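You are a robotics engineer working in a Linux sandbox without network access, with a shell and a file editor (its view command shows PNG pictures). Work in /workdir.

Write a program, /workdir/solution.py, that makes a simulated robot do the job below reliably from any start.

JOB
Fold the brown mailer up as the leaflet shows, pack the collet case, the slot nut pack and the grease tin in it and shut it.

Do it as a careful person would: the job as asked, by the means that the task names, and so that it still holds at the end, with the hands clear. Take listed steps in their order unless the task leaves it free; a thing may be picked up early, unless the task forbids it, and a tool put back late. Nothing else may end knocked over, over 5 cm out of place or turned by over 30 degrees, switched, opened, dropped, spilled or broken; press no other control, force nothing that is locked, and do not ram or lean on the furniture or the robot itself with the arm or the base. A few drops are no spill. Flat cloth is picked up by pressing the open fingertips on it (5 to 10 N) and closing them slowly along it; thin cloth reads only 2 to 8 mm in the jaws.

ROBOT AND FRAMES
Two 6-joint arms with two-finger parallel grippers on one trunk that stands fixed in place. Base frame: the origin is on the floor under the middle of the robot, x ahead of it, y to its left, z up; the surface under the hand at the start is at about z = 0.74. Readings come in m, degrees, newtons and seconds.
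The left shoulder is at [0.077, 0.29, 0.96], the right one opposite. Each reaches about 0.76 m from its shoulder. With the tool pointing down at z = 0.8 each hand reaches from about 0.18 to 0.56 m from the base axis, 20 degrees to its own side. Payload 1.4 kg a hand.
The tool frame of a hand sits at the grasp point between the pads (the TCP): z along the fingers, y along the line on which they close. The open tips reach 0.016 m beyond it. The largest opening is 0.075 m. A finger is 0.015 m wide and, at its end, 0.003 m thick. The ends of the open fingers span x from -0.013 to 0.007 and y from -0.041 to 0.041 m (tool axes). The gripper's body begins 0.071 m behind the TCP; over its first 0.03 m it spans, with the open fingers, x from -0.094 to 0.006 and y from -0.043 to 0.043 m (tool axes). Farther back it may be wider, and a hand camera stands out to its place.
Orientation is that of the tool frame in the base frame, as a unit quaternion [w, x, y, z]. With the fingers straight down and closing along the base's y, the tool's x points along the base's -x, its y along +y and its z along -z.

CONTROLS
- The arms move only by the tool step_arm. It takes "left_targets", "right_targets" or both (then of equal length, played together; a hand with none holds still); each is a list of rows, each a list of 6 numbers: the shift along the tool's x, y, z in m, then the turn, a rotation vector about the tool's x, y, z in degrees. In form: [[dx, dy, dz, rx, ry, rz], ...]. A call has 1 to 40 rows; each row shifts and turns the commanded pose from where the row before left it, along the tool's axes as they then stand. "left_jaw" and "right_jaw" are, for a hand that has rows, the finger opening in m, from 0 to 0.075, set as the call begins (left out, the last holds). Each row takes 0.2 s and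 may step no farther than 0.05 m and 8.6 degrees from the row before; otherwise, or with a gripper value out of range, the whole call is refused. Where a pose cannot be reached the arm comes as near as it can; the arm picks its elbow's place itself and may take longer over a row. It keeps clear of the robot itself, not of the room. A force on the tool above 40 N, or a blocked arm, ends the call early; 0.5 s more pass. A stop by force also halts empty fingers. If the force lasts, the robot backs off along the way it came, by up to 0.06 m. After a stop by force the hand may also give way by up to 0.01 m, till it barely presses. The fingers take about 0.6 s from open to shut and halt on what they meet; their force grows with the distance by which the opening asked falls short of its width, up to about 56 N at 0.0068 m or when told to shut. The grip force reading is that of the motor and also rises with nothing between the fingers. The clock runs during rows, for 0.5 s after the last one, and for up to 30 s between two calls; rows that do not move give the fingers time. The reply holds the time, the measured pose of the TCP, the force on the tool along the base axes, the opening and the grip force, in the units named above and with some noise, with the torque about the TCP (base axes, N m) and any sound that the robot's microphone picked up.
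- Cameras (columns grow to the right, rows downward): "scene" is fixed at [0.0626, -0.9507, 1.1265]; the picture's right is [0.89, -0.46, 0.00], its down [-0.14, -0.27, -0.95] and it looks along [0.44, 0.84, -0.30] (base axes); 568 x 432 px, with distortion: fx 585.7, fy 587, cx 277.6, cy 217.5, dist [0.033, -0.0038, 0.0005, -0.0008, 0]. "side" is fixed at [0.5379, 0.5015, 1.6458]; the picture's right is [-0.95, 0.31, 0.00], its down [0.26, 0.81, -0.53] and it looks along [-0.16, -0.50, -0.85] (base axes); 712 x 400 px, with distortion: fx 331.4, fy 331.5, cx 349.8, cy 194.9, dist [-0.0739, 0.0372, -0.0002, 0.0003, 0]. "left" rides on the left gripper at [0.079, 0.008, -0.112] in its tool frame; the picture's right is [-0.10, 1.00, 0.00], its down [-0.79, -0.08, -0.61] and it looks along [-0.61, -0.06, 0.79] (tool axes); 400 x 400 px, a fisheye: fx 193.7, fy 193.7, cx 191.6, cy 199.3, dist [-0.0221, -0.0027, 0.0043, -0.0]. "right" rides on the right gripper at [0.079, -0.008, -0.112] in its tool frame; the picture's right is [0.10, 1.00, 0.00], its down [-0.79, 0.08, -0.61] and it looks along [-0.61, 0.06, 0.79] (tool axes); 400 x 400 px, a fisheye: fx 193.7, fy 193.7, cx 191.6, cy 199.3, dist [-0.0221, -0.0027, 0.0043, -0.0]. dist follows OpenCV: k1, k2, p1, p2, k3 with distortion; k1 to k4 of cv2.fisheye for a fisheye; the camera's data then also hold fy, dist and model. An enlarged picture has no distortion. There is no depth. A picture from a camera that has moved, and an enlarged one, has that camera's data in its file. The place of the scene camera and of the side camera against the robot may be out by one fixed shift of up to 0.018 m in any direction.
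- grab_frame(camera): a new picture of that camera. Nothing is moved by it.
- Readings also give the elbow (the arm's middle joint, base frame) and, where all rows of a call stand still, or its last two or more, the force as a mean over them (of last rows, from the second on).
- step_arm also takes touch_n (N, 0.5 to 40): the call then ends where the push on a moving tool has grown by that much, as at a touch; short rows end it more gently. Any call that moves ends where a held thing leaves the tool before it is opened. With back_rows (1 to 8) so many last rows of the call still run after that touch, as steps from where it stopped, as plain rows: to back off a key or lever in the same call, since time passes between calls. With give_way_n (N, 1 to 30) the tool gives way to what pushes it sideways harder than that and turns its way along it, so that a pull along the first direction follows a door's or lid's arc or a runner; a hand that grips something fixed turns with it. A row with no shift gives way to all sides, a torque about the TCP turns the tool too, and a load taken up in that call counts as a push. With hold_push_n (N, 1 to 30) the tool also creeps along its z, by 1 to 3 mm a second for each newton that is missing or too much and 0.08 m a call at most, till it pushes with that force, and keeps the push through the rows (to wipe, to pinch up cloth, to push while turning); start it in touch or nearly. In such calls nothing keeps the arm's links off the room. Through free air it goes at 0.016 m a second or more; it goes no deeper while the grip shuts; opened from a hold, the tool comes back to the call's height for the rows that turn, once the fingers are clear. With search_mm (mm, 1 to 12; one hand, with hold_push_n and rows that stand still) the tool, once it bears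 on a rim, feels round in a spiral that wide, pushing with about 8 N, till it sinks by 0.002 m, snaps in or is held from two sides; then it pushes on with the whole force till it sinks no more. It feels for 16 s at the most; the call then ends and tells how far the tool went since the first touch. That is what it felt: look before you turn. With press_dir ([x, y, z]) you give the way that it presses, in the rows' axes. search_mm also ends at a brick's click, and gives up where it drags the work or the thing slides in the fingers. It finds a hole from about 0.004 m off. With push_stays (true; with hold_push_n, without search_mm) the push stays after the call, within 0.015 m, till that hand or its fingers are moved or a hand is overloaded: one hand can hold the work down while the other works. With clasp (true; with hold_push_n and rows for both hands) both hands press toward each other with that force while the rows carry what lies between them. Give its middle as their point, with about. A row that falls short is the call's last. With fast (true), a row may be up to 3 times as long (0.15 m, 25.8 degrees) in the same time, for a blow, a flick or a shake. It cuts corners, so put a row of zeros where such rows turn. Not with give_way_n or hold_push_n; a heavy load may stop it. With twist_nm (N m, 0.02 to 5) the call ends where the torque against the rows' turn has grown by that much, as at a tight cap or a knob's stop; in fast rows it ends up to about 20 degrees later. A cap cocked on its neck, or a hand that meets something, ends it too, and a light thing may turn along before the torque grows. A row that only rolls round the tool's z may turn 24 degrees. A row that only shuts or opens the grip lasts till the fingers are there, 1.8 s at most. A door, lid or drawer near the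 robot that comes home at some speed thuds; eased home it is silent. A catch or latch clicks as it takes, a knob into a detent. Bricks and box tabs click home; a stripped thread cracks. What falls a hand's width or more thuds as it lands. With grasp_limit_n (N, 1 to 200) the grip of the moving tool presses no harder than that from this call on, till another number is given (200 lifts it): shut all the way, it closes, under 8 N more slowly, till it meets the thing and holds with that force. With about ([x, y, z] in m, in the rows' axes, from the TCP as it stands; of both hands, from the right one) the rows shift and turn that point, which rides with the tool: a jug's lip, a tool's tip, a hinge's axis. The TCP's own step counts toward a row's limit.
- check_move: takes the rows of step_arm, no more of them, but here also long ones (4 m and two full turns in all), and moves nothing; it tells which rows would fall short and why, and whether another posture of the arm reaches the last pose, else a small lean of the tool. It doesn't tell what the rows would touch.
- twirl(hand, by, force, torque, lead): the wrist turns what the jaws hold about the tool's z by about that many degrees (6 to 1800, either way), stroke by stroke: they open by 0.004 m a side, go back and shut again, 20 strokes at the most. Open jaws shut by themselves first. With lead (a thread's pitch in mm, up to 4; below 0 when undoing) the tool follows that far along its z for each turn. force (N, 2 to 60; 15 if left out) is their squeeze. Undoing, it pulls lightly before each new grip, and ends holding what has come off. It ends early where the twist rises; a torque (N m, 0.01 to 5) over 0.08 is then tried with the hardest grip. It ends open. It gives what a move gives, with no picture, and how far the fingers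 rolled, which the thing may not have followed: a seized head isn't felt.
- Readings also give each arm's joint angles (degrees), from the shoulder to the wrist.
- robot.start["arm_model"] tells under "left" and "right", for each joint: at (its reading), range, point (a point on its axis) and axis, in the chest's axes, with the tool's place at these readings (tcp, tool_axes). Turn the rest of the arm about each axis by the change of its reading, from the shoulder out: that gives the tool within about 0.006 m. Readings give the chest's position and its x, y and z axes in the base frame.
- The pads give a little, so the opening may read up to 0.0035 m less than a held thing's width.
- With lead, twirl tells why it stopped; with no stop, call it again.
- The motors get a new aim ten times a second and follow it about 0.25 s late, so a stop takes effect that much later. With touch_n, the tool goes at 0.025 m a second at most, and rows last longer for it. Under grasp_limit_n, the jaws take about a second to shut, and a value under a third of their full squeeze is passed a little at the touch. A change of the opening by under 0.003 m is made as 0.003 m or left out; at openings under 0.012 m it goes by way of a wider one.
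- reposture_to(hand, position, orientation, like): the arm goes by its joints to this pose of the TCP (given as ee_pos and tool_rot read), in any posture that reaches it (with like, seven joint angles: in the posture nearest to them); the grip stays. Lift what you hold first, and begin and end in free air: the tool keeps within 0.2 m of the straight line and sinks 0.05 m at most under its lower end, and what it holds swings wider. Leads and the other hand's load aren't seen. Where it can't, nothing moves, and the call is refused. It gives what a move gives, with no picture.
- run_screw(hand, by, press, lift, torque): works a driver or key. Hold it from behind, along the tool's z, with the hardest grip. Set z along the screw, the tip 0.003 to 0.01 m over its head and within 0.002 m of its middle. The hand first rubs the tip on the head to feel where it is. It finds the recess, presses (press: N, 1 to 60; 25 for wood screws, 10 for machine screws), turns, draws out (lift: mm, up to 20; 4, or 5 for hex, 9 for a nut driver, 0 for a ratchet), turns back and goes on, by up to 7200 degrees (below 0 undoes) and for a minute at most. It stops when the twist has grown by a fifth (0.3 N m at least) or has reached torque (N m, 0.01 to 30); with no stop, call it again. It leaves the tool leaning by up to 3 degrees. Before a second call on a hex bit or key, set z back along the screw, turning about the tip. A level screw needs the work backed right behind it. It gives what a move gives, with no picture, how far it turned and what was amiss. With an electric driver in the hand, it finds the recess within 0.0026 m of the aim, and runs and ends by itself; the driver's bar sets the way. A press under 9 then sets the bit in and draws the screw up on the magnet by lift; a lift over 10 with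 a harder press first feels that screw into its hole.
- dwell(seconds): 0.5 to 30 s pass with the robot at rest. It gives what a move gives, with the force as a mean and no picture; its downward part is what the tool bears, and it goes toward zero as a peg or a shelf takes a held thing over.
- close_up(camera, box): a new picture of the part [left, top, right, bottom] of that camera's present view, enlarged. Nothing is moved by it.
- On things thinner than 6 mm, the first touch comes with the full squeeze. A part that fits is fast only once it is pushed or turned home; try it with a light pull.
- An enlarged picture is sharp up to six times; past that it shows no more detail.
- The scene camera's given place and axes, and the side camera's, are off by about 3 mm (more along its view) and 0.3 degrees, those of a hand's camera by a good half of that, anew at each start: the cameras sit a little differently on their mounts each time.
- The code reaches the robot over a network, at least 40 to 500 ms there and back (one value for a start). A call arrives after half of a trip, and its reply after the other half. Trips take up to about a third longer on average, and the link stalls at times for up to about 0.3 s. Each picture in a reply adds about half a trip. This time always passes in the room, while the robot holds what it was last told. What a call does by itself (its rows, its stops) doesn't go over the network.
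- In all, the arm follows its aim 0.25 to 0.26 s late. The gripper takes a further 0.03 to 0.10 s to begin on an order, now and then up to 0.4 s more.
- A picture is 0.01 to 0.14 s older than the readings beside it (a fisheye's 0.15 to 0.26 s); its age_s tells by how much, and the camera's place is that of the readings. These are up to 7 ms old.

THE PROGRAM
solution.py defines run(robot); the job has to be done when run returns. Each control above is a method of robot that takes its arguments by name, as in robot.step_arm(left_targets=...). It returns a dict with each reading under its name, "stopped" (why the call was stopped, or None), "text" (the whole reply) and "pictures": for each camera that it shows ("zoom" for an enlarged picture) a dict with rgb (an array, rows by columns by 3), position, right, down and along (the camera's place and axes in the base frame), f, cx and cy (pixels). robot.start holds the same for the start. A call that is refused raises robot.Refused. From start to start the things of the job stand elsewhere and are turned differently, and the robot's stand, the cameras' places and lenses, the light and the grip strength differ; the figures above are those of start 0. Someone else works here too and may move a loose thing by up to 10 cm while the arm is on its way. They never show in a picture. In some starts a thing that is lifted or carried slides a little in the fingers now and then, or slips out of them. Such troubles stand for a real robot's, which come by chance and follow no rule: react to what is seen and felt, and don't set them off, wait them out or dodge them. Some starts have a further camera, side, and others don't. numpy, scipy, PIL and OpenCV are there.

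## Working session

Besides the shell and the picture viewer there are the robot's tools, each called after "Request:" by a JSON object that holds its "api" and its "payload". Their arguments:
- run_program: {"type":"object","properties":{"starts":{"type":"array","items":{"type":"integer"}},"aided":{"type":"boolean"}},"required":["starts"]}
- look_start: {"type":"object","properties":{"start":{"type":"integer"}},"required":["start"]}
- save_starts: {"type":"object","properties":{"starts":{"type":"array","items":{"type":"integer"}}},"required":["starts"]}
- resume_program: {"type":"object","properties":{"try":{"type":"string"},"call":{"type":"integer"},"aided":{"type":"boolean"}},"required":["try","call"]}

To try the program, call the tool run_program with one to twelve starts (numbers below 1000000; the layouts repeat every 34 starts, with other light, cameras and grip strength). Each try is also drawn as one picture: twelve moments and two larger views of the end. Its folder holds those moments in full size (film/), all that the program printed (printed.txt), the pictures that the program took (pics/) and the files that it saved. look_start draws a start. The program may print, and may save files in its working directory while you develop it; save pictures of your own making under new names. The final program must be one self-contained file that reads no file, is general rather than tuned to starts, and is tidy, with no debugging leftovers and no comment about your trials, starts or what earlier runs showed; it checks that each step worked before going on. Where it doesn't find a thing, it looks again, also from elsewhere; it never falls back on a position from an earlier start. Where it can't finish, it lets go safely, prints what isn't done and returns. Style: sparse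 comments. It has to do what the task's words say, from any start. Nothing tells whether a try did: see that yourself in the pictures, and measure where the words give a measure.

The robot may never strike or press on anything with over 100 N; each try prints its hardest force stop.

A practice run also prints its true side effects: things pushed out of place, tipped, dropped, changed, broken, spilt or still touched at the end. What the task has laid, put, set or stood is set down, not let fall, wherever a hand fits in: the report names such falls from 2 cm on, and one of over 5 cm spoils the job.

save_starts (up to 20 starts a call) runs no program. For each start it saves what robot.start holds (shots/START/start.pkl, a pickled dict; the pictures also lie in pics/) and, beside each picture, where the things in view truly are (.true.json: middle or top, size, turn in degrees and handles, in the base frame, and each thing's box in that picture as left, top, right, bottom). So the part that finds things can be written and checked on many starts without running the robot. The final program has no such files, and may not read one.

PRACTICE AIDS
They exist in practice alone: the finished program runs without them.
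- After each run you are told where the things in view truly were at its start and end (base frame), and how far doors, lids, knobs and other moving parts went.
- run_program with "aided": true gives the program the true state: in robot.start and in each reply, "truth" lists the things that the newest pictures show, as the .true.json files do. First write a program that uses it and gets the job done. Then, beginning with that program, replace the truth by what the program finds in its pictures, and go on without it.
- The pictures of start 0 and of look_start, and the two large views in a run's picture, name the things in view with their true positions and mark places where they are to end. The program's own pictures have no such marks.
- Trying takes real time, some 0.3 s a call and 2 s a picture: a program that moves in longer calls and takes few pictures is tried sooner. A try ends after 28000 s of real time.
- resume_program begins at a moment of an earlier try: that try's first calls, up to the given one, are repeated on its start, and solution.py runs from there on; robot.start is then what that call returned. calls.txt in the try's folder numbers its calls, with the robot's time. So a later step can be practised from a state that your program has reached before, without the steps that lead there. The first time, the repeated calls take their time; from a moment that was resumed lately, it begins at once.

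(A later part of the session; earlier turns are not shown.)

```bash
cd /workdir; cat src/c_robot.py src/e_job.py
```

```text
# ---------------------------------------------------------------- the arms
BACKLASH = A([.16, .04, 0, .03, .08, .03])
SAG = A([0, .04, .085, .34, .3, 0]) * 9.8e-3
BENCH = A([380, 0, 0.])
TIP = A([0, 0, 16.])
NO_FORCE = np.zeros(3)


def true_pose(side, q, way, fix):
    """Where the tool is at joint readings q; fix holds the offsets of the joints and of the base."""
    p, R, points, axes = forward(side, q)
    weight = np.zeros(6)
    for centre, kg, last in (((points[1] + points[2]) / 2, 1.5, 2), ((points[2] + points[3]) / 2, 1., 3),
                             (points[4], .8, 4), (p - R @ [30, 0, 90], .6, 6)):
        lever = centre - points[:last]
        weight[:last] += kg * (axes[:last, 1] * lever[:, 0] - axes[:last, 0] * lever[:, 1])
    p, R = forward(side, q + fix[:6] + SAG * weight - BACKLASH * way)[:2]
    tilt = rot(fix[9:12])
    return BENCH + tilt @ (p - BENCH) + fix[6:9], tilt @ R


class Arm:
    """One arm: its calibration, its joint friction and the pose last commanded."""

    def __init__(self, name, side, reading):
        self.name, self.side = name, side
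        self.fix = np.zeros(18)
        self.lag = {1: A([.22, .55, .55, .3, .55, .43]), -1: A([.22, 1.05, .3, .65, .38, .5])}
        self.way = np.zeros(6)
        self.read(reading)
        (p, R), picture = self.shown, reading['pictures'][name]
        self.mount = R.T @ (A(picture['position']) * 1000 - TABLE - p), R.T @ np.c_[picture['right'], picture['down'], picture['along']]
        self.jaw, self.adrift = self.width, False
        self.reset()

    def read(self, reading):
        w, x, y, z = reading[self.name + '_tool_rot']
        self.shown = A(reading[self.name + '_ee_pos']) * 1000 - TABLE, Rotation.from_quat([x, y, z, w]).as_matrix()
        self.q = inverse(self.side, *self.shown)
        self.width = reading[self.name + '_width'] * 1000
        self.force = A(reading.get(self.name + '_mean force', reading[self.name + '_wrist_force']))

    def reset(self):
        self.sent, self.goal, self.trim = self.shown, self.q, np.zeros(6)
        self.push = NO_FORCE

    def pose(self, q=None):
        return true_pose(self.side, self.q if q is None else q, self.way, self.fix)

    def point(self, at=TIP):
        p, R = self.pose()
        return p + R @ at

    def solve(self, p, R):
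        """Joint readings at which the tool truly has this pose."""
        pa, Ra = p, R
        for _ in range(3):
            q = inverse(self.side, pa, Ra)
            pt, Rt = self.pose(q)
            pa, Ra = pa + p - pt, R @ Rt.T @ Ra
        return inverse(self.side, pa, Ra)

    def row(self, q, at=TIP, push=NO_FORCE):
        """Command that brings the joints to q against their friction, while the tool point pushes."""
        step = q - self.goal
        turned = (abs(step) > .06) & (np.sign(step) != self.way)
        self.way = np.where(turned, np.sign(step), self.way)
        self.trim = np.where(turned, 0, self.trim)
        self.goal, self.push = q, push
        p, R, points, axes = forward(self.side, q)
        load = np.cross(axes, p + R @ at - points) @ push / STIFFNESS
        lead = np.where(self.way > 0, self.lag[1], self.lag[-1]) * self.way
        return forward(self.side, np.clip(q + load + lead + self.trim, LOW - 1, HIGH + 1))[:2]

    def learn_lag(self):
        """After a move through free air, see how far each joint trails its command."""
        behind = (inverse(self.side, *self.sent) - self.q) * self.way
        for way, lag in self.lag.items():
            lag += np.where(self.way == way, np.clip(behind - lag, -.6, .6) * .25, 0)


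class Pose:
    """The tool point `at` (tool axes) at `place` with orientation R, pushing with `push` newtons."""

    def __init__(self, place, R, at=TIP, push=NO_FORCE):
        self.place, self.R, self.at, self.push = A(place, float), R, A(at, float), A(push, float)

    def tool(self):
        return self.place - self.R @ self.at, self.R


class Rig:
    """Both arms, moved along true world poses."""

    def __init__(self, robot):
        self.robot = robot
        self.left, self.right = Arm('left', LEFT, robot.start), Arm('right', RIGHT, robot.start)
        self.arms = self.left, self.right
        self.reading = robot.start
        self.clicks = 0

    def call(self, control, **arguments):
        reply = getattr(self.robot, control)(**arguments)
        if 'left_ee_pos' in reply:
            self.reading = reply
            self.clicks += sum(line.count('click') for line in reply['text'].split('\n') if 'heard' in line)
            for arm in self.arms:
                arm.read(reply)
        return reply

    def send(self, poses, jaws=None, **options):
        """Play lists of commanded poses, one list for each arm."""
        poses = {arm: list(seq) for arm, seq in poses.items()}
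        count = max(map(len, poses.values()))
        rows, path = {arm: [] for arm in poses}, {arm: [arm.sent] for arm in poses}
        for i in range(count):
            steps = {arm: (path[arm][-1], seq[min(i, len(seq) - 1)]) for arm, seq in poses.items()}
            n = max(1 + int(max(np.linalg.norm(p - p0) / 48, np.linalg.norm(rotvec(R0.T @ R)) / 8.3))
                    for (p0, R0), (p, R) in steps.values())
            for arm, ((p0, R0), (p, R)) in steps.items():
                turn = rotvec(R0.T @ R) / n
                for k in range(1, n + 1):
                    rows[arm].append(np.r_[path[arm][-1][1].T @ (p - p0) / n / 1000, turn].tolist())
                    path[arm].append((p0 + (p - p0) * k / n, R0 @ rot(turn * k)))
        for arm, jaw in (jaws or {}).items():
            arm.jaw = float(np.clip(jaw, 0, 75))
            options[arm.name + '_jaw'] = arm.jaw / 1000
        for first in range(0, max(map(len, rows.values())), 40):
            targets = {arm.name + '_targets': seq[first:first + 40] for arm, seq in rows.items()}
            reply = self.call('step_arm', **targets, **options)
            short = re.search(r'out of reach.*?row (\d+)', reply['text'])
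            if reply['stopped'] or short:
                for arm in poses:
                    arm.reset()
                    arm.adrift = True
                    if not reply['stopped']:
                        arm.sent = path[arm][first + int(short[1]) - 1]
                raise Trouble(reply['stopped'] or 'a pose is out of reach')
        for arm in poses:
            arm.sent = path[arm][-1]
        for arm in poses:
            if np.linalg.norm(arm.pose(arm.goal)[0] - arm.pose()[0]) > 25 + 6 * np.linalg.norm(arm.push):
                arm.adrift = True
                raise Trouble(f'the {arm.name} hand is not where it was sent')

    def lines(self, paths, speed=100, jaws=None, rest=1, **options):
        """Straight lines through each arm's waypoints, in step, at `speed` mm a second."""
        rows = {arm: [] for arm in paths}
        last = {arm: (*arm.pose(arm.goal), arm.push) for arm in paths}
        for goals in zip(*paths.values()):
            legs, n = {}, 1
            for arm, goal in zip(paths, goals):
                p0, R0, push0 = last[arm]
                start, turn = p0 + R0 @ goal.at, rotvec(R0.T @ goal.R)
                legs[arm], last[arm] = (goal, start, R0, turn, push0), (*goal.tool(), goal.push)
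                n = max(n, 1 + int(max(np.linalg.norm(goal.place - start) / (speed * .2),
                                       np.linalg.norm(turn) / min(6, 2 + speed / 25),
                                       np.linalg.norm(goal.push - push0) / (.8 + .25 * np.linalg.norm(push0)))))
            for arm, (goal, start, R0, turn, push0) in legs.items():
                for s in np.arange(1, n + 1) / n:
                    R = R0 @ rot(turn * s)
                    q = arm.solve(start + (goal.place - start) * s - R @ goal.at, R)
                    if min((q - LOW).min(), (HIGH - q).min()) < -4:
                        raise Trouble(f'the {arm.name} arm cannot reach')
                    rows[arm].append(arm.row(q, goal.at, push0 + (goal.push - push0) * s))
        self.send({arm: seq + seq[-1:] * rest for arm, seq in rows.items()}, jaws, **options)

    def move(self, arm, *waypoints, jaw=None, **options):
        self.lines({arm: waypoints}, jaws=None if jaw is None else {arm: jaw}, **options)

    def swing(self, goals, jaws=None, rest=1):
        """Joint-wise move through free air to one pose for each arm."""
        poses = {}
        for arm, goal in goals.items():
            self.resync(arm)
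            q0, (p, R) = arm.goal, goal.tool()
            q1 = arm.solve(p, R)
            n = 1 + int(max(abs(q1 - q0).max() / 7, np.linalg.norm(p - arm.pose(q0)[0]) / 35))
            rows = [arm.row(q0 + (q1 - q0) * s) for s in np.arange(1, n + 1) / n]
            poses[arm] = rows + rows[-1:] * rest
        self.send(poses, jaws)

    def resync(self, arm):
        """After a stop the robot's command is only roughly known: set it outright, in free air."""
        if arm.adrift:
            p, R = arm.shown
            x, y, z, w = Rotation.from_matrix(R).as_quat()
            try:
                reply = self.call('reposture_to', hand=arm.name, position=((p + TABLE + UP * 8) / 1000).tolist(),
                                  orientation=[w, x, y, z], like=np.insert(arm.q, 2, 0).tolist())
            except self.robot.Refused:
                return
            arm.reset()
            if not reply['stopped']:
                arm.sent, arm.adrift = (p + UP * 8, R), False

    def settle(self, arm, within=1.):
        """Take out what joint friction has left of the error, in free air."""
        for _ in range(3):
            goal = arm.goal
            error = goal - arm.q
            if np.linalg.norm(arm.pose(goal)[0] - arm.pose()[0]) < within or abs(error).max() > 3:
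                return
            short = np.sign(error) == arm.way
            arm.trim = arm.trim + np.where(short, error, 0)
            arm.goal = np.where(short | (abs(error) < .12), goal, arm.q)
            self.send({arm: [arm.row(goal)] * 2})

    def grip(self, arm, jaw, rows=4, **options):
        self.send({arm: [arm.sent] * rows}, {arm: jaw}, **options)

    def wait(self, seconds):
        self.call('dwell', seconds=seconds)


# ---------------------------------------------------------------- the job: where things are, and looking at them
# Poses near the mailer are written for the left hand in the mailer's frame and mirrored for the right.
CORNER = A([6, 0, 16.])
ALONG = A([1, 0, 0.])
MIDDLE = A([0, 45, 0.])
END = {LEFT: 'L', RIGHT: 'R'}
SIGHTS = ((180, 30, -90, 380), (-90, 25, -90, 360), (225, 45, 300, 340), (170, 55, 250, 330), (180, 50, 180, 330),
          (150, 40, 170, 330), (200, 12, 200, 290), (-90, 35, 180, 340), (-20, 20, -90, 280), (200, 25, 320, 300))


def flat(x, y, yaw):
    return np.r_[x, y, yaw, np.zeros(len(CREASES))]


class Job:
    def __init__(self, robot):
        self.rig = Rig(robot)
        self.arms = self.left, self.right = self.rig.arms
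        self.views = [View(arm, robot.start['pictures'][arm.name]) for arm in self.arms]
        self.things = [Thing('collet case', 'blue', (64, 42, 20), (49, -3), -10), Thing('slot nut pack', 'white', (56, 38, 22), (-51, -5), 10),
                       Thing('grease tin', 'red', (44, 44, 19), (-2, -12), 0)]
        self.bench, self.stations, self.slips, self.locked = None, (), [], []
        self.locate(flat(380, 0, -90))

    def locate(self, state):
        self.state, self.centre, self.axes = np.r_[state[:2], wrap(state[2]), state[3:]], A([*state[:2], 0]), Rz(state[2])
        self.angles = dict(zip(CREASES, state[3:]))
        points = rims(state)[0]
        self.raised = points[points[:, 2] > 10]

    def other(self, arm):
        return self.right if arm is self.left else self.left

    def at(self, arm, place, R, at=TIP, push=NO_FORCE):
        axes, hand = self.axes * [arm.side, 1, 1], A([1, arm.side, 1])
        return Pose(self.centre + axes @ place, axes @ R * hand, at * hand, axes @ push)

    def local(self, arm, at=TIP):
        return (arm.point(at * A([1, arm.side, 1])) - self.centre) @ self.axes * [arm.side, 1, 1]

    def on_panel(self, arm, name, angles, place, R, at=TIP, push=NO_FORCE, upright=False):
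        """A pose given in the flat frame of a panel; an upright hand does not turn with the panel."""
        turn, shift = panel_frames(angles)[name]
        return self.at(arm, turn @ place + shift, R if upright else turn @ R, at, turn @ push)

    def shift(self, arm, *steps, **options):
        """Let off any push, then move the hand on by these steps without turning it."""
        p, R = arm.pose(arm.goal)
        places = p + R @ TIP + np.cumsum([(0, 0, 0), *steps], 0) * [arm.side, 1, 1] @ self.axes.T
        if arm.push.any():
            with suppress(Trouble):
                self.rig.move(arm, Pose(places[0], R), rest=0)
        self.rig.move(arm, *(Pose(place, R) for place in places[1:]), **options)

    def room(self, arm, q, jaw=75, floor=-20, things=()):
        """Least distance of the hand from the room, the robot's mounting plate, raised panels and things."""
        centres, radii = hull(arm.side, q, jaw)
        x, _, z = centres.T
        plate = np.hypot(np.maximum(x - 150, 0), np.maximum(abs(z - 130) - 35, 0))
        gap = np.minimum.reduce([self.bench.room(centres), np.r_[plate[:-4], 4 * [999]], z - floor])
        for points in (self.raised, *(thing.points() for thing in things)):
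            if len(points):
                gap = np.minimum(gap, np.linalg.norm(centres[:, None] - points, axis=2).min(1))
        return (gap - radii).min()

    def ease(self, arm, pose, **more):
        """How freely the arm takes a pose: its room in mm, or twice its leeway in degrees if that is less."""
        q = inverse(arm.side, *pose.tool())
        q = q - arm.fix[:6]
        return 2 * leeway(q) if leeway(q) < 0 else min(2 * leeway(q), self.room(arm, q + arm.fix[:6], **more))

    def rest(self, arm):
        return Pose((300, 330 * arm.side, 205), lean(180, 0, 180))

    def travel(self, goals, jaws=None, rest=1):
        """Swing through free air, by way of a higher pose or the rest pose where the direct way is not free."""
        def lack(arm, *poses):
            joints = [arm.goal + arm.fix[:6], *(inverse(arm.side, *pose.tool()) for pose in poses)]
            rooms = [self.room(arm, q, floor=25) for a, b in zip(joints, joints[1:]) for q in np.linspace(a, b, 9)]
            return max(0, min(rooms[0] - 3, rooms[-1] - 3, 20) - min(rooms), *(-leeway(q) - 4 for q in joints[1:-1]))

        for arm, goal in goals.items():
            p, R = arm.pose(arm.goal)
            up, over, home = Pose(p + UP * 50, R, np.zeros(3)), Pose(goal.place + UP * 50, goal.R, goal.at), self.rest(arm)
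            ways = (), (up,), (over,), (up, over), (home,), (up, home), (home, over), (up, home, over)
            way = next((way for way in ways if not lack(arm, *way, goal)), None)
            for pose in min(ways, key=lambda way: lack(arm, *way, goal)) if way is None else way:
                self.rig.swing({arm: pose})
        self.rig.swing(goals, jaws, rest)

    def look(self, arm):
        return View(arm, self.rig.call('grab_frame', camera=arm.name)['pictures'][arm.name])

    def sight(self, arm, target, toward, tilt, camera, distance):
        """A pose from which the hand's camera sees the target above its fingers."""
        R = Rz(-90) * [arm.side, 1, 1] @ lean(toward, tilt, camera) * [1, arm.side, 1]
        return Pose(target, R, arm.mount[0] + A([-.39, 0, .92]) * distance)

    def tour(self, arm):
        """Views of the flat mailer from as many postures of one arm as the room allows."""
        target, views = np.clip(self.centre + self.axes @ MIDDLE, (330, -50, 0), (430, 120, 0)), []
        for sight in SIGHTS:
            poses = (self.sight(arm, target + step, *sight) for step in ((0, 0, 0), (-40, 0, 0), (40, 0, 0), (0, 60, 0), (-40, 60, 0), (-80, 30, 0)))
            pose = next((pose for pose in poses if self.ease(arm, pose, floor=40) > 18 and self.clear_of_leaflet(arm, pose)), None)
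            if pose:
                with suppress(Trouble):
                    self.travel({arm: pose}, rest=2)
                    arm.learn_lag()
                    views.append(self.look(arm))
        self.travel({arm: self.rest(arm)})
        return views

    def look_from_both_sides(self, nearer=0):
        middle, poses = np.clip(self.centre + self.axes @ MIDDLE, (370, -60, 0), (450, 140, 0)), {}
        for arm in self.arms:
            R = askew(90 * arm.side, 30, 180, 8)
            choice = [Pose(middle + (x - nearer, arm.side * 205, 190), R) for x in (25, 0, -25, -50)]
            poses[arm] = max(choice, key=lambda pose: min(self.ease(arm, pose), 20))
        self.travel(poses, {arm: 75 for arm in poses}, rest=2)
        return [self.look(arm) for arm in poses]

    def survey(self):
        """Find the bench and the mailer, and calibrate both arms on the flat mailer."""
        self.bench = Bench(self.views)
        for tries_left in (2, 1, 0):
            self.locate(find_flat_mailer(self.views))
            self.travel({arm: self.rest(arm) for arm in self.arms}, {arm: 75 for arm in self.arms})
            self.views += self.tour(self.left) + self.tour(self.right) + self.look_from_both_sides()
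            state = self.state.copy()
            good = calibrate(self.views, state)
            tell(self, f'good {[int(view in good) for view in self.views]}')
            # The last look of the left hand agrees only if the mailer has lain still all along.
            if min(sum(view.arm is arm for view in good) for arm in self.arms) > 3 and (self.views[-2] in good or not tries_left):
                self.locate(state)
                self.bench = Bench(self.views)
                return
            for arm in self.arms:
                arm.fix = np.zeros(18)
            self.views = self.look_from_both_sides(40)
        raise Trouble('the flat mailer is not seen well enough to calibrate the arms')

    def clear_of_leaflet(self, arm, pose):
        centres, radii = hull(arm.side, inverse(arm.side, *pose.tool()), 75)
        return (self.bench.room(centres) - radii).min() > 50

    def inspect(self, changed=None):
        """Look from both sides and fit the mailer; `changed` gives the expected angle and its spread for creases just worked."""
        before, guess, spread = self.state, self.state.copy(), np.r_[8, 8, 4, np.full(len(CREASES), 2.)]
        for name, (angle, doubt) in (changed or {}).items():
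            guess[3 + CREASES.index(name)], spread[3 + CREASES.index(name)] = angle, doubt
        self.locate(guess)
        for nearer in (0, 50):
            self.views = self.look_from_both_sides(nearer)
            for start, doubt in self.hunches(guess, spread):
                state, wrong = fit_mailer(self.views, start, doubt, np.r_[start[:3], before[3:]])
                tell(self, f'fit {wrong:.3f}') if wrong > .008 else 0
                if wrong < .015:
                    return self.locate(state)
        self.locate(before)
        raise Trouble('the mailer does not look as it should')

    def hunches(self, guess, spread):
        """Where to start fitting the mailer, and how freely: as expected first, then ever farther afield."""
        yield guess, spread
        if abs(guess[3:]).max() < 30:
            yield np.r_[find_flat_mailer(self.views)[:3], guess[3:]], np.maximum(spread, 4)
        yield guess, np.r_[48, 48, 24, spread[3:]]
        yield guess, np.r_[24, 24, 12, np.where(spread[3:] > 0, np.maximum(2 * spread[3:], 12), 0)]

    def back_off(self):
        """Let go and draw both hands out of the work."""
        for arm in sorted(self.arms, key=lambda arm: np.linalg.norm(arm.push)):
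            arm.goal, arm.push = arm.q, NO_FORCE
            if arm.point()[2] < 170 or self.room(arm, arm.q) < 10:
                with suppress(Trouble):
                    self.rig.send({arm: [arm.row(arm.q)] * 4}, {arm: arm.width + 16})
                place, R = arm.point(), arm.pose()[1]
                back, out = -45 * R[:, 2], A([0, 50 * arm.side, 0])
                ways = [[Pose(place + step, R), Pose(place + step + UP * 60, R)] for step in (back, back / 2 + UP * 20, out + UP * 20, out + 30 * ALONG)]
                with suppress(Trouble):
                    self.rig.move(arm, *max(ways, key=lambda way: min(self.ease(arm, way[1]), self.ease(arm, way[0]) + 20, 15)), speed=60)
            arm.adrift = True

    def attempt(self, what, step, expected, done, tries=3):
        """Do a step and look at the mailer, again if need be, until the step's result shows."""
        for _ in range(tries):
            if done():
                return
            try:
                step()
            except Trouble as trouble:
                print(f'{what}: {trouble}')
                self.back_off()
            self.inspect(expected)
        if not done():
            raise Trouble(f'{what} failed')
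```

```bash
cd /workdir; cat src/g_fold.py
```

```text
# ---------------------------------------------------------------- folding
# Card springs back, so walls and ears are bent to their stop at 140 degrees and held there for a while.
# Front wall, its ear, skew of the fingers, push, downward push.
FRONT_ROLL = ((0, 35, 6, 0, 0), (40, 34, 22, 0, 0), (70, 26, 42, 0, 0), (100, 6, 56, 0, 0), (120, 0, 58, 0, 0), (143, -3, 58, 0, 2))
# Back wall, lid, its wing, skew of the fingers, push, downward push.
BACK_ROLL = ((0, 0, 33, 20, 0, 0), (25, 3, 25, 5, 2, 0), (60, 4, 15, -15, 2, 0), (84, 4, 5, -23, 1.5, 0), (84, 4, 5, -23, 1, 3.5))
BACK_OVER = ((100, 4, 0, -27, 1, 4), (115, 2, -3, -27, 0, 4), (128, 3, -5, -27, 0, 4), (141, 4, -5, -27, 0, 5))
# Outer wall, wall top, inner wall, tilt and dip of the hand, jaw, push, reach along the inner wall, inward pull.
SIDE_SWEEP = ((8, 0, 0, 54, 9, 0, 0, 33, 0), (25, 5, 5, 54, 12, 0, .5, 33, 0), (45, 10, 6, 48, 22, 0, 1, 33, 0),
              (70, 16, 8, 33, 32, 12, 1, 33, 0), (90, 20, 10, 20, 36, 26, 1.5, 33, 0), (90, 38, 17, 12, 38, 50, 3, 28, 0))
SIDE_ROLL = ((90, 66, 17, 8, 38, 60, 3.5, 26, 1.2), (90, 82, 22, 4, 38, 60, 4, 28, 1.5), (90, 86, 42, 0, 38, 60, 3.5, 34, 1.5),
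             (90, 88, 58, 0, 36, 56, 3, 42, 1))
SIDE = 'outer', 'top', 'inner'


def partway(stages, angle):
    """The stage at which the first column has this angle, and the stages that follow it."""
    return A([np.interp(angle, A(stages)[:, 0], column) for column in A(stages).T]), [stage for stage in stages if stage[0] > angle + 5]


class Folder(Mover):
    def hold(self, arm, u, v, R, force=14, over=45):
        """Press the card to the table with shut fingertips."""
        def pose(height, push=0):
            return self.at(arm, (u, v, height), R, CORNER, -push * UP)

        self.travel({arm: pose(over)}, {arm: 0})
        self.rig.move(arm, pose(14), rest=0)
        self.rig.move(arm, pose(3), pose(3, 3), pose(3, force), speed=25)
        tell(self, f'hold {u} {v} {force}', arm, CORNER)

    def hold_base(self, arm):
        self.hold(arm, -24, 3, lean(188, 44, 183), 11, 85)

    def leave_base(self, arm):
        self.shift(arm, (0, 0, 40), (-60, 0, 50), (-90, 0, 10), rest=0)

    def prise(self, arm, edge, length, R, angle, moment=110, press=6, jaw=75, give=12):
        """Lift a flat flap by friction, a fingertip pushing on its free edge."""
        edge, at = A([*edge, 0.]), fingertip(R, -ALONG, jaw)
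        crease = edge + ALONG * length

        def lying(gap, height=0, inward=0, down=0):
            return self.at(arm, edge - ALONG * gap + UP * height, R, at, ALONG * inward - UP * down)

        def arc(a, radius=length, press=0., turn=0.):
            out, up = UP * sin(a) - ALONG * cos(a), UP * cos(a) + ALONG * sin(a)
            return self.at(arm, crease + out * radius, R, at, turn * up - press * out)

        def lift(angles):
            self.rig.move(arm, *(arc(a, length, press, moment / length * min(1, a / give)) for a in angles), speed=40)
            along, _, up = self.local(arm, at) - crease
            tell(self, f'prised {np.degrees(np.arctan2(up, -along)):.0f} r{np.hypot(along, up):.0f}/{length}', arm, at)
            return np.degrees(np.arctan2(up, -along)), np.hypot(along, up)

        self.travel({arm: lying(12, 35)}, {arm: jaw})
        for _ in range(3):
            self.rig.move(arm, lying(12, 10), rest=0)
            self.rig.move(arm, lying(12), lying(11, 0, 0, 3.5), lying(0, 0, 2, 3.5), lying(0, 0, press + 1, 3), speed=25)
            now, radius = lift((8, 16, 24))
            if radius > length - 13:
                break
            self.rig.move(arm, arc(35, radius), lying(12, 35), speed=50)
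        else:
            raise Trouble('the finger slips off the edge')
        now, radius = lift(np.arange(32, angle + 1, 8))
        self.rig.move(arm, arc(now - 3), arc(now - 10, length + 16), arc(now - 10, length + 36), speed=40)
        tell(self, 'let go')
        if now > angle + 12:
            raise Trouble('the finger slips off the edge')

    def fork(self, panel, angles, spot, skew, push=0, down=0):
        """The left jaws on both faces of a flap, the fingers turned by `skew` in its plane."""
        pose = self.on_panel(self.left, panel, angles, (*spot, 0), aim((cos(skew), sin(skew), 0), A([0, -1, 0])), TIP, UP * push)
        pose.push -= UP * down
        return pose

    def wing_fork(self, back, lid, wing, *how):
        return self.fork('wingL', {'back': back, 'lid': lid, 'wingL': wing}, (-102, 160), *how)

    def ear_fork(self, front, ear, *how):
        return self.fork('front earL', {'front': front, 'front earL': ear}, (-108, -79), *how)

    def pinch(self, fork, wall):
        """Slip one finger under a raised flap and shut the other on it."""
        def pose(out, height):
            return Pose(fork.place + self.axes @ (-out, 0, height), fork.R)

        rig, arm = self.rig, self.left
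        self.travel({arm: pose(40, 30)}, {arm: np.interp(wall, (0, 25), (24, 40))})
        rig.move(arm, pose(40, 3.5), speed=40)
        rig.settle(arm)
        rig.move(arm, pose(0, 3), speed=40)
        rig.grip(arm, 0)
        tell(self, 'shut', arm)
        self.still_pinched(arm)

    def still_pinched(self, arm):
        if not 1 < arm.width < 5:
            raise Trouble('the card is not between the fingers')

    def raise_front(self):
        """Take the front wall by its left ear and roll it up."""
        rig, (L, R), front = self.rig, self.arms, max(self.angles['front'], 0)
        start, stages = partway(FRONT_ROLL, front * (front > 6))
        self.hold(R, -30, 15, lean(185, 38, 185), 14)
        if front + self.angles['front earL'] < 20:
            self.prise(L, (-140, -75), 50, askew(180, 11, -90, 3), 40, 55, 4.5)
        self.pinch(self.ear_fork(*start), front)
        rig.move(L, *(self.ear_fork(*stage) for stage in stages), speed=50)
        tell(self, 'over', L)
        self.still_pinched(L)
        rig.wait(8)
        rig.move(L, self.ear_fork(110, 0, 58), self.ear_fork(86, 0, 58), speed=50)
        rig.grip(L, 30)
        self.shift(L, (-35, 0, 55))
        self.shift(R, UP * 45, rest=0)
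        tell(self, 'out')

    def raise_back(self):
        """Take the lid by its left wing and roll it up, and the back wall with it."""
        rig, (L, R), back = self.rig, self.arms, max(self.angles['back'], 0)
        start, stages = partway(BACK_ROLL, back * (back > 6))
        if back < 10:
            self.hold(R, -45, 162, lean(232, 36, -80), 12)
            if self.angles['wingL'] < 20:
                self.prise(L, (-125.8, 168), 44, askew(180, 13, -90, 22), 40)
            self.pinch(self.wing_fork(*BACK_ROLL[0]), 0)
            self.shift(R, UP * 80, rest=0)
        self.hold(R, -50, 0, lean(188, 45, 195), 14, 70)
        if back >= 10:
            self.pinch(self.wing_fork(back, self.angles['lid'], *start[2:4]), back)
        rig.move(L, *(self.wing_fork(*stage) for stage in stages), speed=50)
        tell(self, 'up', L)
        self.still_pinched(L)
        self.shift(R, (0, 0, 30), (-170, -20, 30), rest=0)
        rig.move(L, *(self.wing_fork(*stage) for stage in BACK_OVER), speed=50)
        tell(self, 'over', L)
        self.still_pinched(L)
        rig.wait(8)
        rig.move(L, self.wing_fork(120, 0, -5, -27, 0, 2), self.wing_fork(100, 0, -3, -27, 0, 1), self.wing_fork(88, -2, 0, -27), speed=50)
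        rig.grip(L, 30)
        self.shift(L, (-60, -10, 25))
        tell(self, 'out')

    def fold_ear(self, arm, wall):
        """Push an ear round to its stop with the fingertips, so that it comes to rest near square."""
        s, name = (1 if wall == 'back' else -1), wall + ' earL'

        def pose(a, push=0., beyond=0, lift=0):
            late = np.clip((a - 30) / 50, 0, 1)
            turn, shift = panel_frames({wall: 82 + 8 * late, name: a})[name]
            if s > 0:
                R, at, radius = lean(230 - 10 * late, 50 + 5 * late, 302 + 8 * late), TIP + (1 - late) * A([7, 0, -16]), 49 - 13 * late
            else:
                R, at, radius = lean(185, 45, 190), TIP, 36
            place = turn @ (-90 - radius - beyond, s * (75 - 6 * late), -2 - 3 * late) + shift + UP * lift
            return self.at(arm, place, R, at, turn @ (.8 * push * (1 - late) * (s > 0), 0, push))

        gap = -3 if s > 0 else -20
        self.travel({arm: pose(gap, 0, 30, 60)}, {arm: 0})
        self.rig.move(arm, pose(gap, 0, 30), pose(gap, 0, 8), speed=60)
        self.rig.move(arm, pose(0, .5), pose(30, 1), *(pose(a, 1.5) for a in (60, 90, 115, 142)), speed=45)
        tell(self, 'ear', arm)
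        self.rig.wait(8)
        self.rig.move(arm, pose(130), pose(100), pose(70), pose(60, 0, 40, 20), pose(60, 0, 50, 70), speed=60)
        tell(self, 'out')

    def hook(self, arm, u, v):
        """A fingertip behind the lid's wing."""
        R = lean(195, 66, 195)
        return self.at(arm, (u, v, 114), R, fingertip(R, A([0, 1, 0]), 75) * [0, 1, 1])

    def erect(self):
        """Folding the ears has leant both walls outward: nudge them upright again."""
        (L, R), poke = self.arms, lean(180, 25, 180)

        def stage(u, v, front, height=40):
            return self.hook(L, u, v), self.at(R, (-55, front, height), poke, fingertip(poke, A([0, -1, 0]), 50) * [0, 1, 1])

        self.travel(dict(zip((L, R), stage(-165, 118, -82, 90))), {L: 75, R: 50})
        for stages in ([(-108, 118, -82), (-108, 50, -55)], [(-108, 75, -70), (-108, 100, -82), (-165, 100, -82, 90)]):
            self.rig.lines(dict(zip((L, R), zip(*(stage(*s) for s in stages)))), speed=60)
            tell(self, 'erect')

    def on_side(self, arm, outer, top, inner, R, jaw, push=0., reach=33, lift=0, finger=ALONG):
        """A fingertip on the outer face of a side's inner wall."""
        return self.on_panel(arm, 'innerL', {'outerL': outer, 'topL': top, 'innerL': inner}, (-153.1 - reach, -3, lift - 3),
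                             R, fingertip(R, finger, jaw) * [0, 1, 1], UP * push, True)

    def side_angles(self, arm):
        """How far a side's outer wall is raised, and how far its inner wall is bent against that."""
        outer, top, inner = (self.angles[name + END[arm.side]] for name in SIDE)
        return A([outer, top + inner])

    def lift_side(self, arm):
        """Get one finger under a flat side and crease it up far enough for the shut fingers."""
        def scoop(outer, reach, lift=0, push=0):
            return self.on_side(arm, outer, outer / 10, outer / 10, Rz(24) @ askew(180, 52, -90, 8), 32, push, reach, lift, -ALONG)

        if self.side_angles(arm).sum() < 12:
            self.prise(arm, (-204.2, 0), 54, Rz(10) @ askew(180, 11, -90, 8), 56, 125, 7, 52, 24)
        self.travel({arm: scoop(0, 72, 35)}, {arm: 32})
        self.rig.move(arm, scoop(0, 68, 14), scoop(0, 64, 5.5), speed=25)
        self.rig.settle(arm)
        self.rig.move(arm, scoop(0, 44, 5.5), scoop(3, 37), speed=30)
        tip = scoop(0, 0).at * [1, arm.side, 1]
        tell(self, 'under', arm, tip)
        if self.local(arm, tip)[0] < -199:
            raise Trouble('the finger does not get under the side')
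        self.rig.move(arm, scoop(20, 35, 0, 1), scoop(40, 35, 0, 1), scoop(60, 35, 0, 1), scoop(40, 35), scoop(20, 37), scoop(10, 70), speed=55)
        tell(self, 'scooped')

    def clamp(self, arm, u, z, down=0):
        return self.at(arm, (u, 3, z), askew(180, 0, -90, 38), TIP, -down * UP)

    def hold_wall(self, arm):
        """Grip a finished side wall and bear down on it."""
        self.travel({arm: self.clamp(arm, -90, 75)}, {arm: 34})
        self.rig.move(arm, self.clamp(arm, -90, 14), speed=60)
        self.rig.move(arm, self.clamp(arm, -90, 14), jaw=3, rest=4)
        self.rig.move(arm, self.clamp(arm, -90, 14, 9), speed=30)
        tell(self, 'wall held', arm)

    def leave_wall(self, arm):
        self.shift(arm, UP)
        self.rig.grip(arm, 30, 3)
        self.shift(arm, (0, -10, 75))

    def lock_side(self, arm):
        """Squeeze a rolled side together and drag its tabs into the slots, then press them home from above."""
        def on_top(height, push=0):
            return self.at(arm, (u, 2, height), lean(225, 15, 180), TIP, -push * UP)

        rig, clicks = self.rig, self.rig.clicks + 2
        rig.move(arm, self.clamp(arm, -80, 18), jaw=34, speed=30, rest=2)
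        for height in (22, 14, 18):
            rig.move(arm, self.clamp(arm, -89, height), jaw=2, speed=30, rest=4)
            tell(self, 'shut', arm)
            if arm.width < 10.5:
                break
            rig.move(arm, self.clamp(arm, -84, 14), jaw=24, speed=30, rest=2)
        if not 7 < arm.width < 10.5:
            raise Trouble('the side wall is not between the fingers')
        rig.grip(arm, arm.width + .7, 6)
        with suppress(Trouble):
            rig.move(arm, *(self.clamp(arm, -89, height - sink, push) for sink, push in ((0, 5), (3, 9), (5, 11))), speed=15, rest=2)
        tell(self, f'slid {rig.reading[arm.name + "_gripper_force"]}', arm)
        self.shift(arm, UP * 6, rest=2)
        u = self.local(arm)[0]
        rig.grip(arm, 17, 3)
        rig.move(arm, self.clamp(arm, u, 72), speed=60)
        if rig.clicks < clicks:
            rig.move(arm, on_top(72), jaw=0)
            rig.settle(arm)
            for stage in ((59, 0), (58, 5), (57, 11), (57, 18), (57, 25)):
                if rig.clicks < clicks and self.local(arm)[2] > 47:
                    with suppress(Trouble):
                        rig.move(arm, on_top(*stage), speed=20, rest=2)
                    tell(self, f'press {stage}', arm)
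            self.shift(arm, (-5, -5, 30))
        if rig.clicks < clicks:
            raise Trouble('the tabs do not go into their slots')
        self.locked.append(arm)

    def roll_side(self, arm, expected):
        """Sweep a side up, roll its inner wall over the ears and lock it; `expected` follows how far it has got."""
        other, first, end = self.other(arm), not self.locked, END[arm.side]
        raised, bent = self.side_angles(arm)

        def reached(*angles):
            expected.update(zip((name + end for name in SIDE), angles))

        def pose(outer, top, inner, tilt, dip, jaw, push, reach, inward, lift=0):
            R = Rz(np.interp(outer, (25, 70), (24, 0))) @ Ry(-tilt) @ askew(180, 0, -90, dip)
            pose = self.on_side(arm, outer, max(top, (bent - inner) * (raised > 25)), inner, R, jaw, push, reach, lift)
            pose.push += self.axes @ ALONG * arm.side * inward
            return pose

        def through(stages):
            for stage in stages:
                self.rig.move(arm, pose(*stage), jaw=stage[5], speed=50, rest=0)
            tell(self, f'{stage}', arm, pose(*stage).at * [1, arm.side, 1])

        expected.update({'back': (80, 6), 'front': (82, 6)} if first else {})
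        reached((raised, 10), (self.angles['top' + end], 12), (self.angles['inner' + end], 2))
        if first:
            self.square_up(self.stations[1])
        else:
            self.hold_wall(other)
        if bent > 105:
            self.travel({arm: self.clamp(arm, -85, 95)}, {arm: 64})
        else:
            if first:
                self.hold_base(other)
            if raised > 25:
                start, stages = partway(SIDE_SWEEP[:-1], raised)
                self.travel({arm: pose(*start[:6], 0, 33, 0, -35)}, {arm: start[5]})
                through([start, *stages, SIDE_SWEEP[-1]])
            else:
                self.lift_side(arm)
                through([(8, 0, 0, 54, 9, 0, 0, 70, 0), *SIDE_SWEEP])
            reached((52, 15), (35, 20), (12, 2))
            if first:
                self.leave_base(other)
        if first:
            self.rig.swing({other: self.hook(other, -165, 118)}, {other: 75})
            self.rig.move(other, self.hook(other, -108, 118), self.hook(other, -108, 52), speed=60)
            tell(self, 'hooked', other)
        if bent > 105:
            self.rig.move(arm, self.clamp(arm, -85, 22), speed=40)
        else:
            through(SIDE_ROLL)
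        reached((80, 12), (72, 12), (85, 25))
        self.lock_side(arm)
        reached((90, 2), (81, 0), (99, 0))
        expected.update({'back': (88, 4), 'front': (88, 4), 'front ear' + end: (90, 0), 'back ear' + end: (90, 0)})
        if first:
            self.rig.move(other, self.hook(other, -108, 80), self.hook(other, -175, 80), speed=60)
        else:
            self.leave_wall(other)
        tell(self, 'out')

    def carry_box(self, goal):
        """Both hands hold the side walls and slide the box."""
        def hands(*places, **options):
            self.rig.lines({arm: [self.clamp(arm, *place) for place in places] for arm in self.arms}, **options)

        self.travel({arm: self.clamp(arm, -90, 75) for arm in self.arms}, {arm: 34 for arm in self.arms})
        hands((-90, 14), speed=60)
        hands((-90, 14), jaws={arm: 4 for arm in self.arms}, rest=4)
        self.locate(np.r_[goal, self.state[3:]])
        hands((-90, 15), speed=30, rest=2)
        hands((-90, 14), jaws={arm: 34 for arm in self.arms}, rest=4)
        hands((-90, 80), speed=60)

    def stand(self, least, *names):
        return all(self.angles[name] > least for name in names)

    def fold_front(self):
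        self.attempt('raising the front wall', self.raise_front, {'front': (82, 12), 'front earL': (0, 10)}, lambda: self.stand(70, 'front'), 4)

    def fold_back(self):
        def step():
            self.square_up(self.stations[0])
            self.raise_back()

        self.attempt('raising the back wall', step, {'back': (81, 12), 'lid': (0, 6), 'wingL': (0, 10)}, lambda: self.stand(70, 'back'), 4)

    def fold_ears(self):
        def step(arm):
            self.square_up(self.stations[1])
            self.hold_base(self.other(arm))
            for wall in ('back', 'front'):
                if not self.stand(65, f'{wall} ear{END[arm.side]}'):
                    self.fold_ear(arm, wall)
            self.leave_base(self.other(arm))

        for arm in self.arms:
            ears = 'back ear' + END[arm.side], 'front ear' + END[arm.side]
            self.attempt('folding the ears in', lambda: step(arm), {'back': (74, 6), 'front': (77, 6), ears[0]: (81, 10), ears[1]: (84, 10)},
                         lambda: self.stand(65, *ears))
        with suppress(Trouble):
            self.attempt('setting the walls upright', self.erect, {'back': (81, 6), 'front': (82, 6)}, lambda: self.stand(78, 'back', 'front'), 2)

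    def fold_sides(self):
        for arm in (self.right, self.left):
            expected = {}
            self.attempt('rolling a side wall in', lambda: self.roll_side(arm, expected), expected, lambda: arm in self.locked, 5)
        with suppress(Trouble):
            self.attempt('squaring the box up', lambda: self.carry_box(self.stations[2].goal), None, lambda: self.stations[2].suits(self.state), 2)
```

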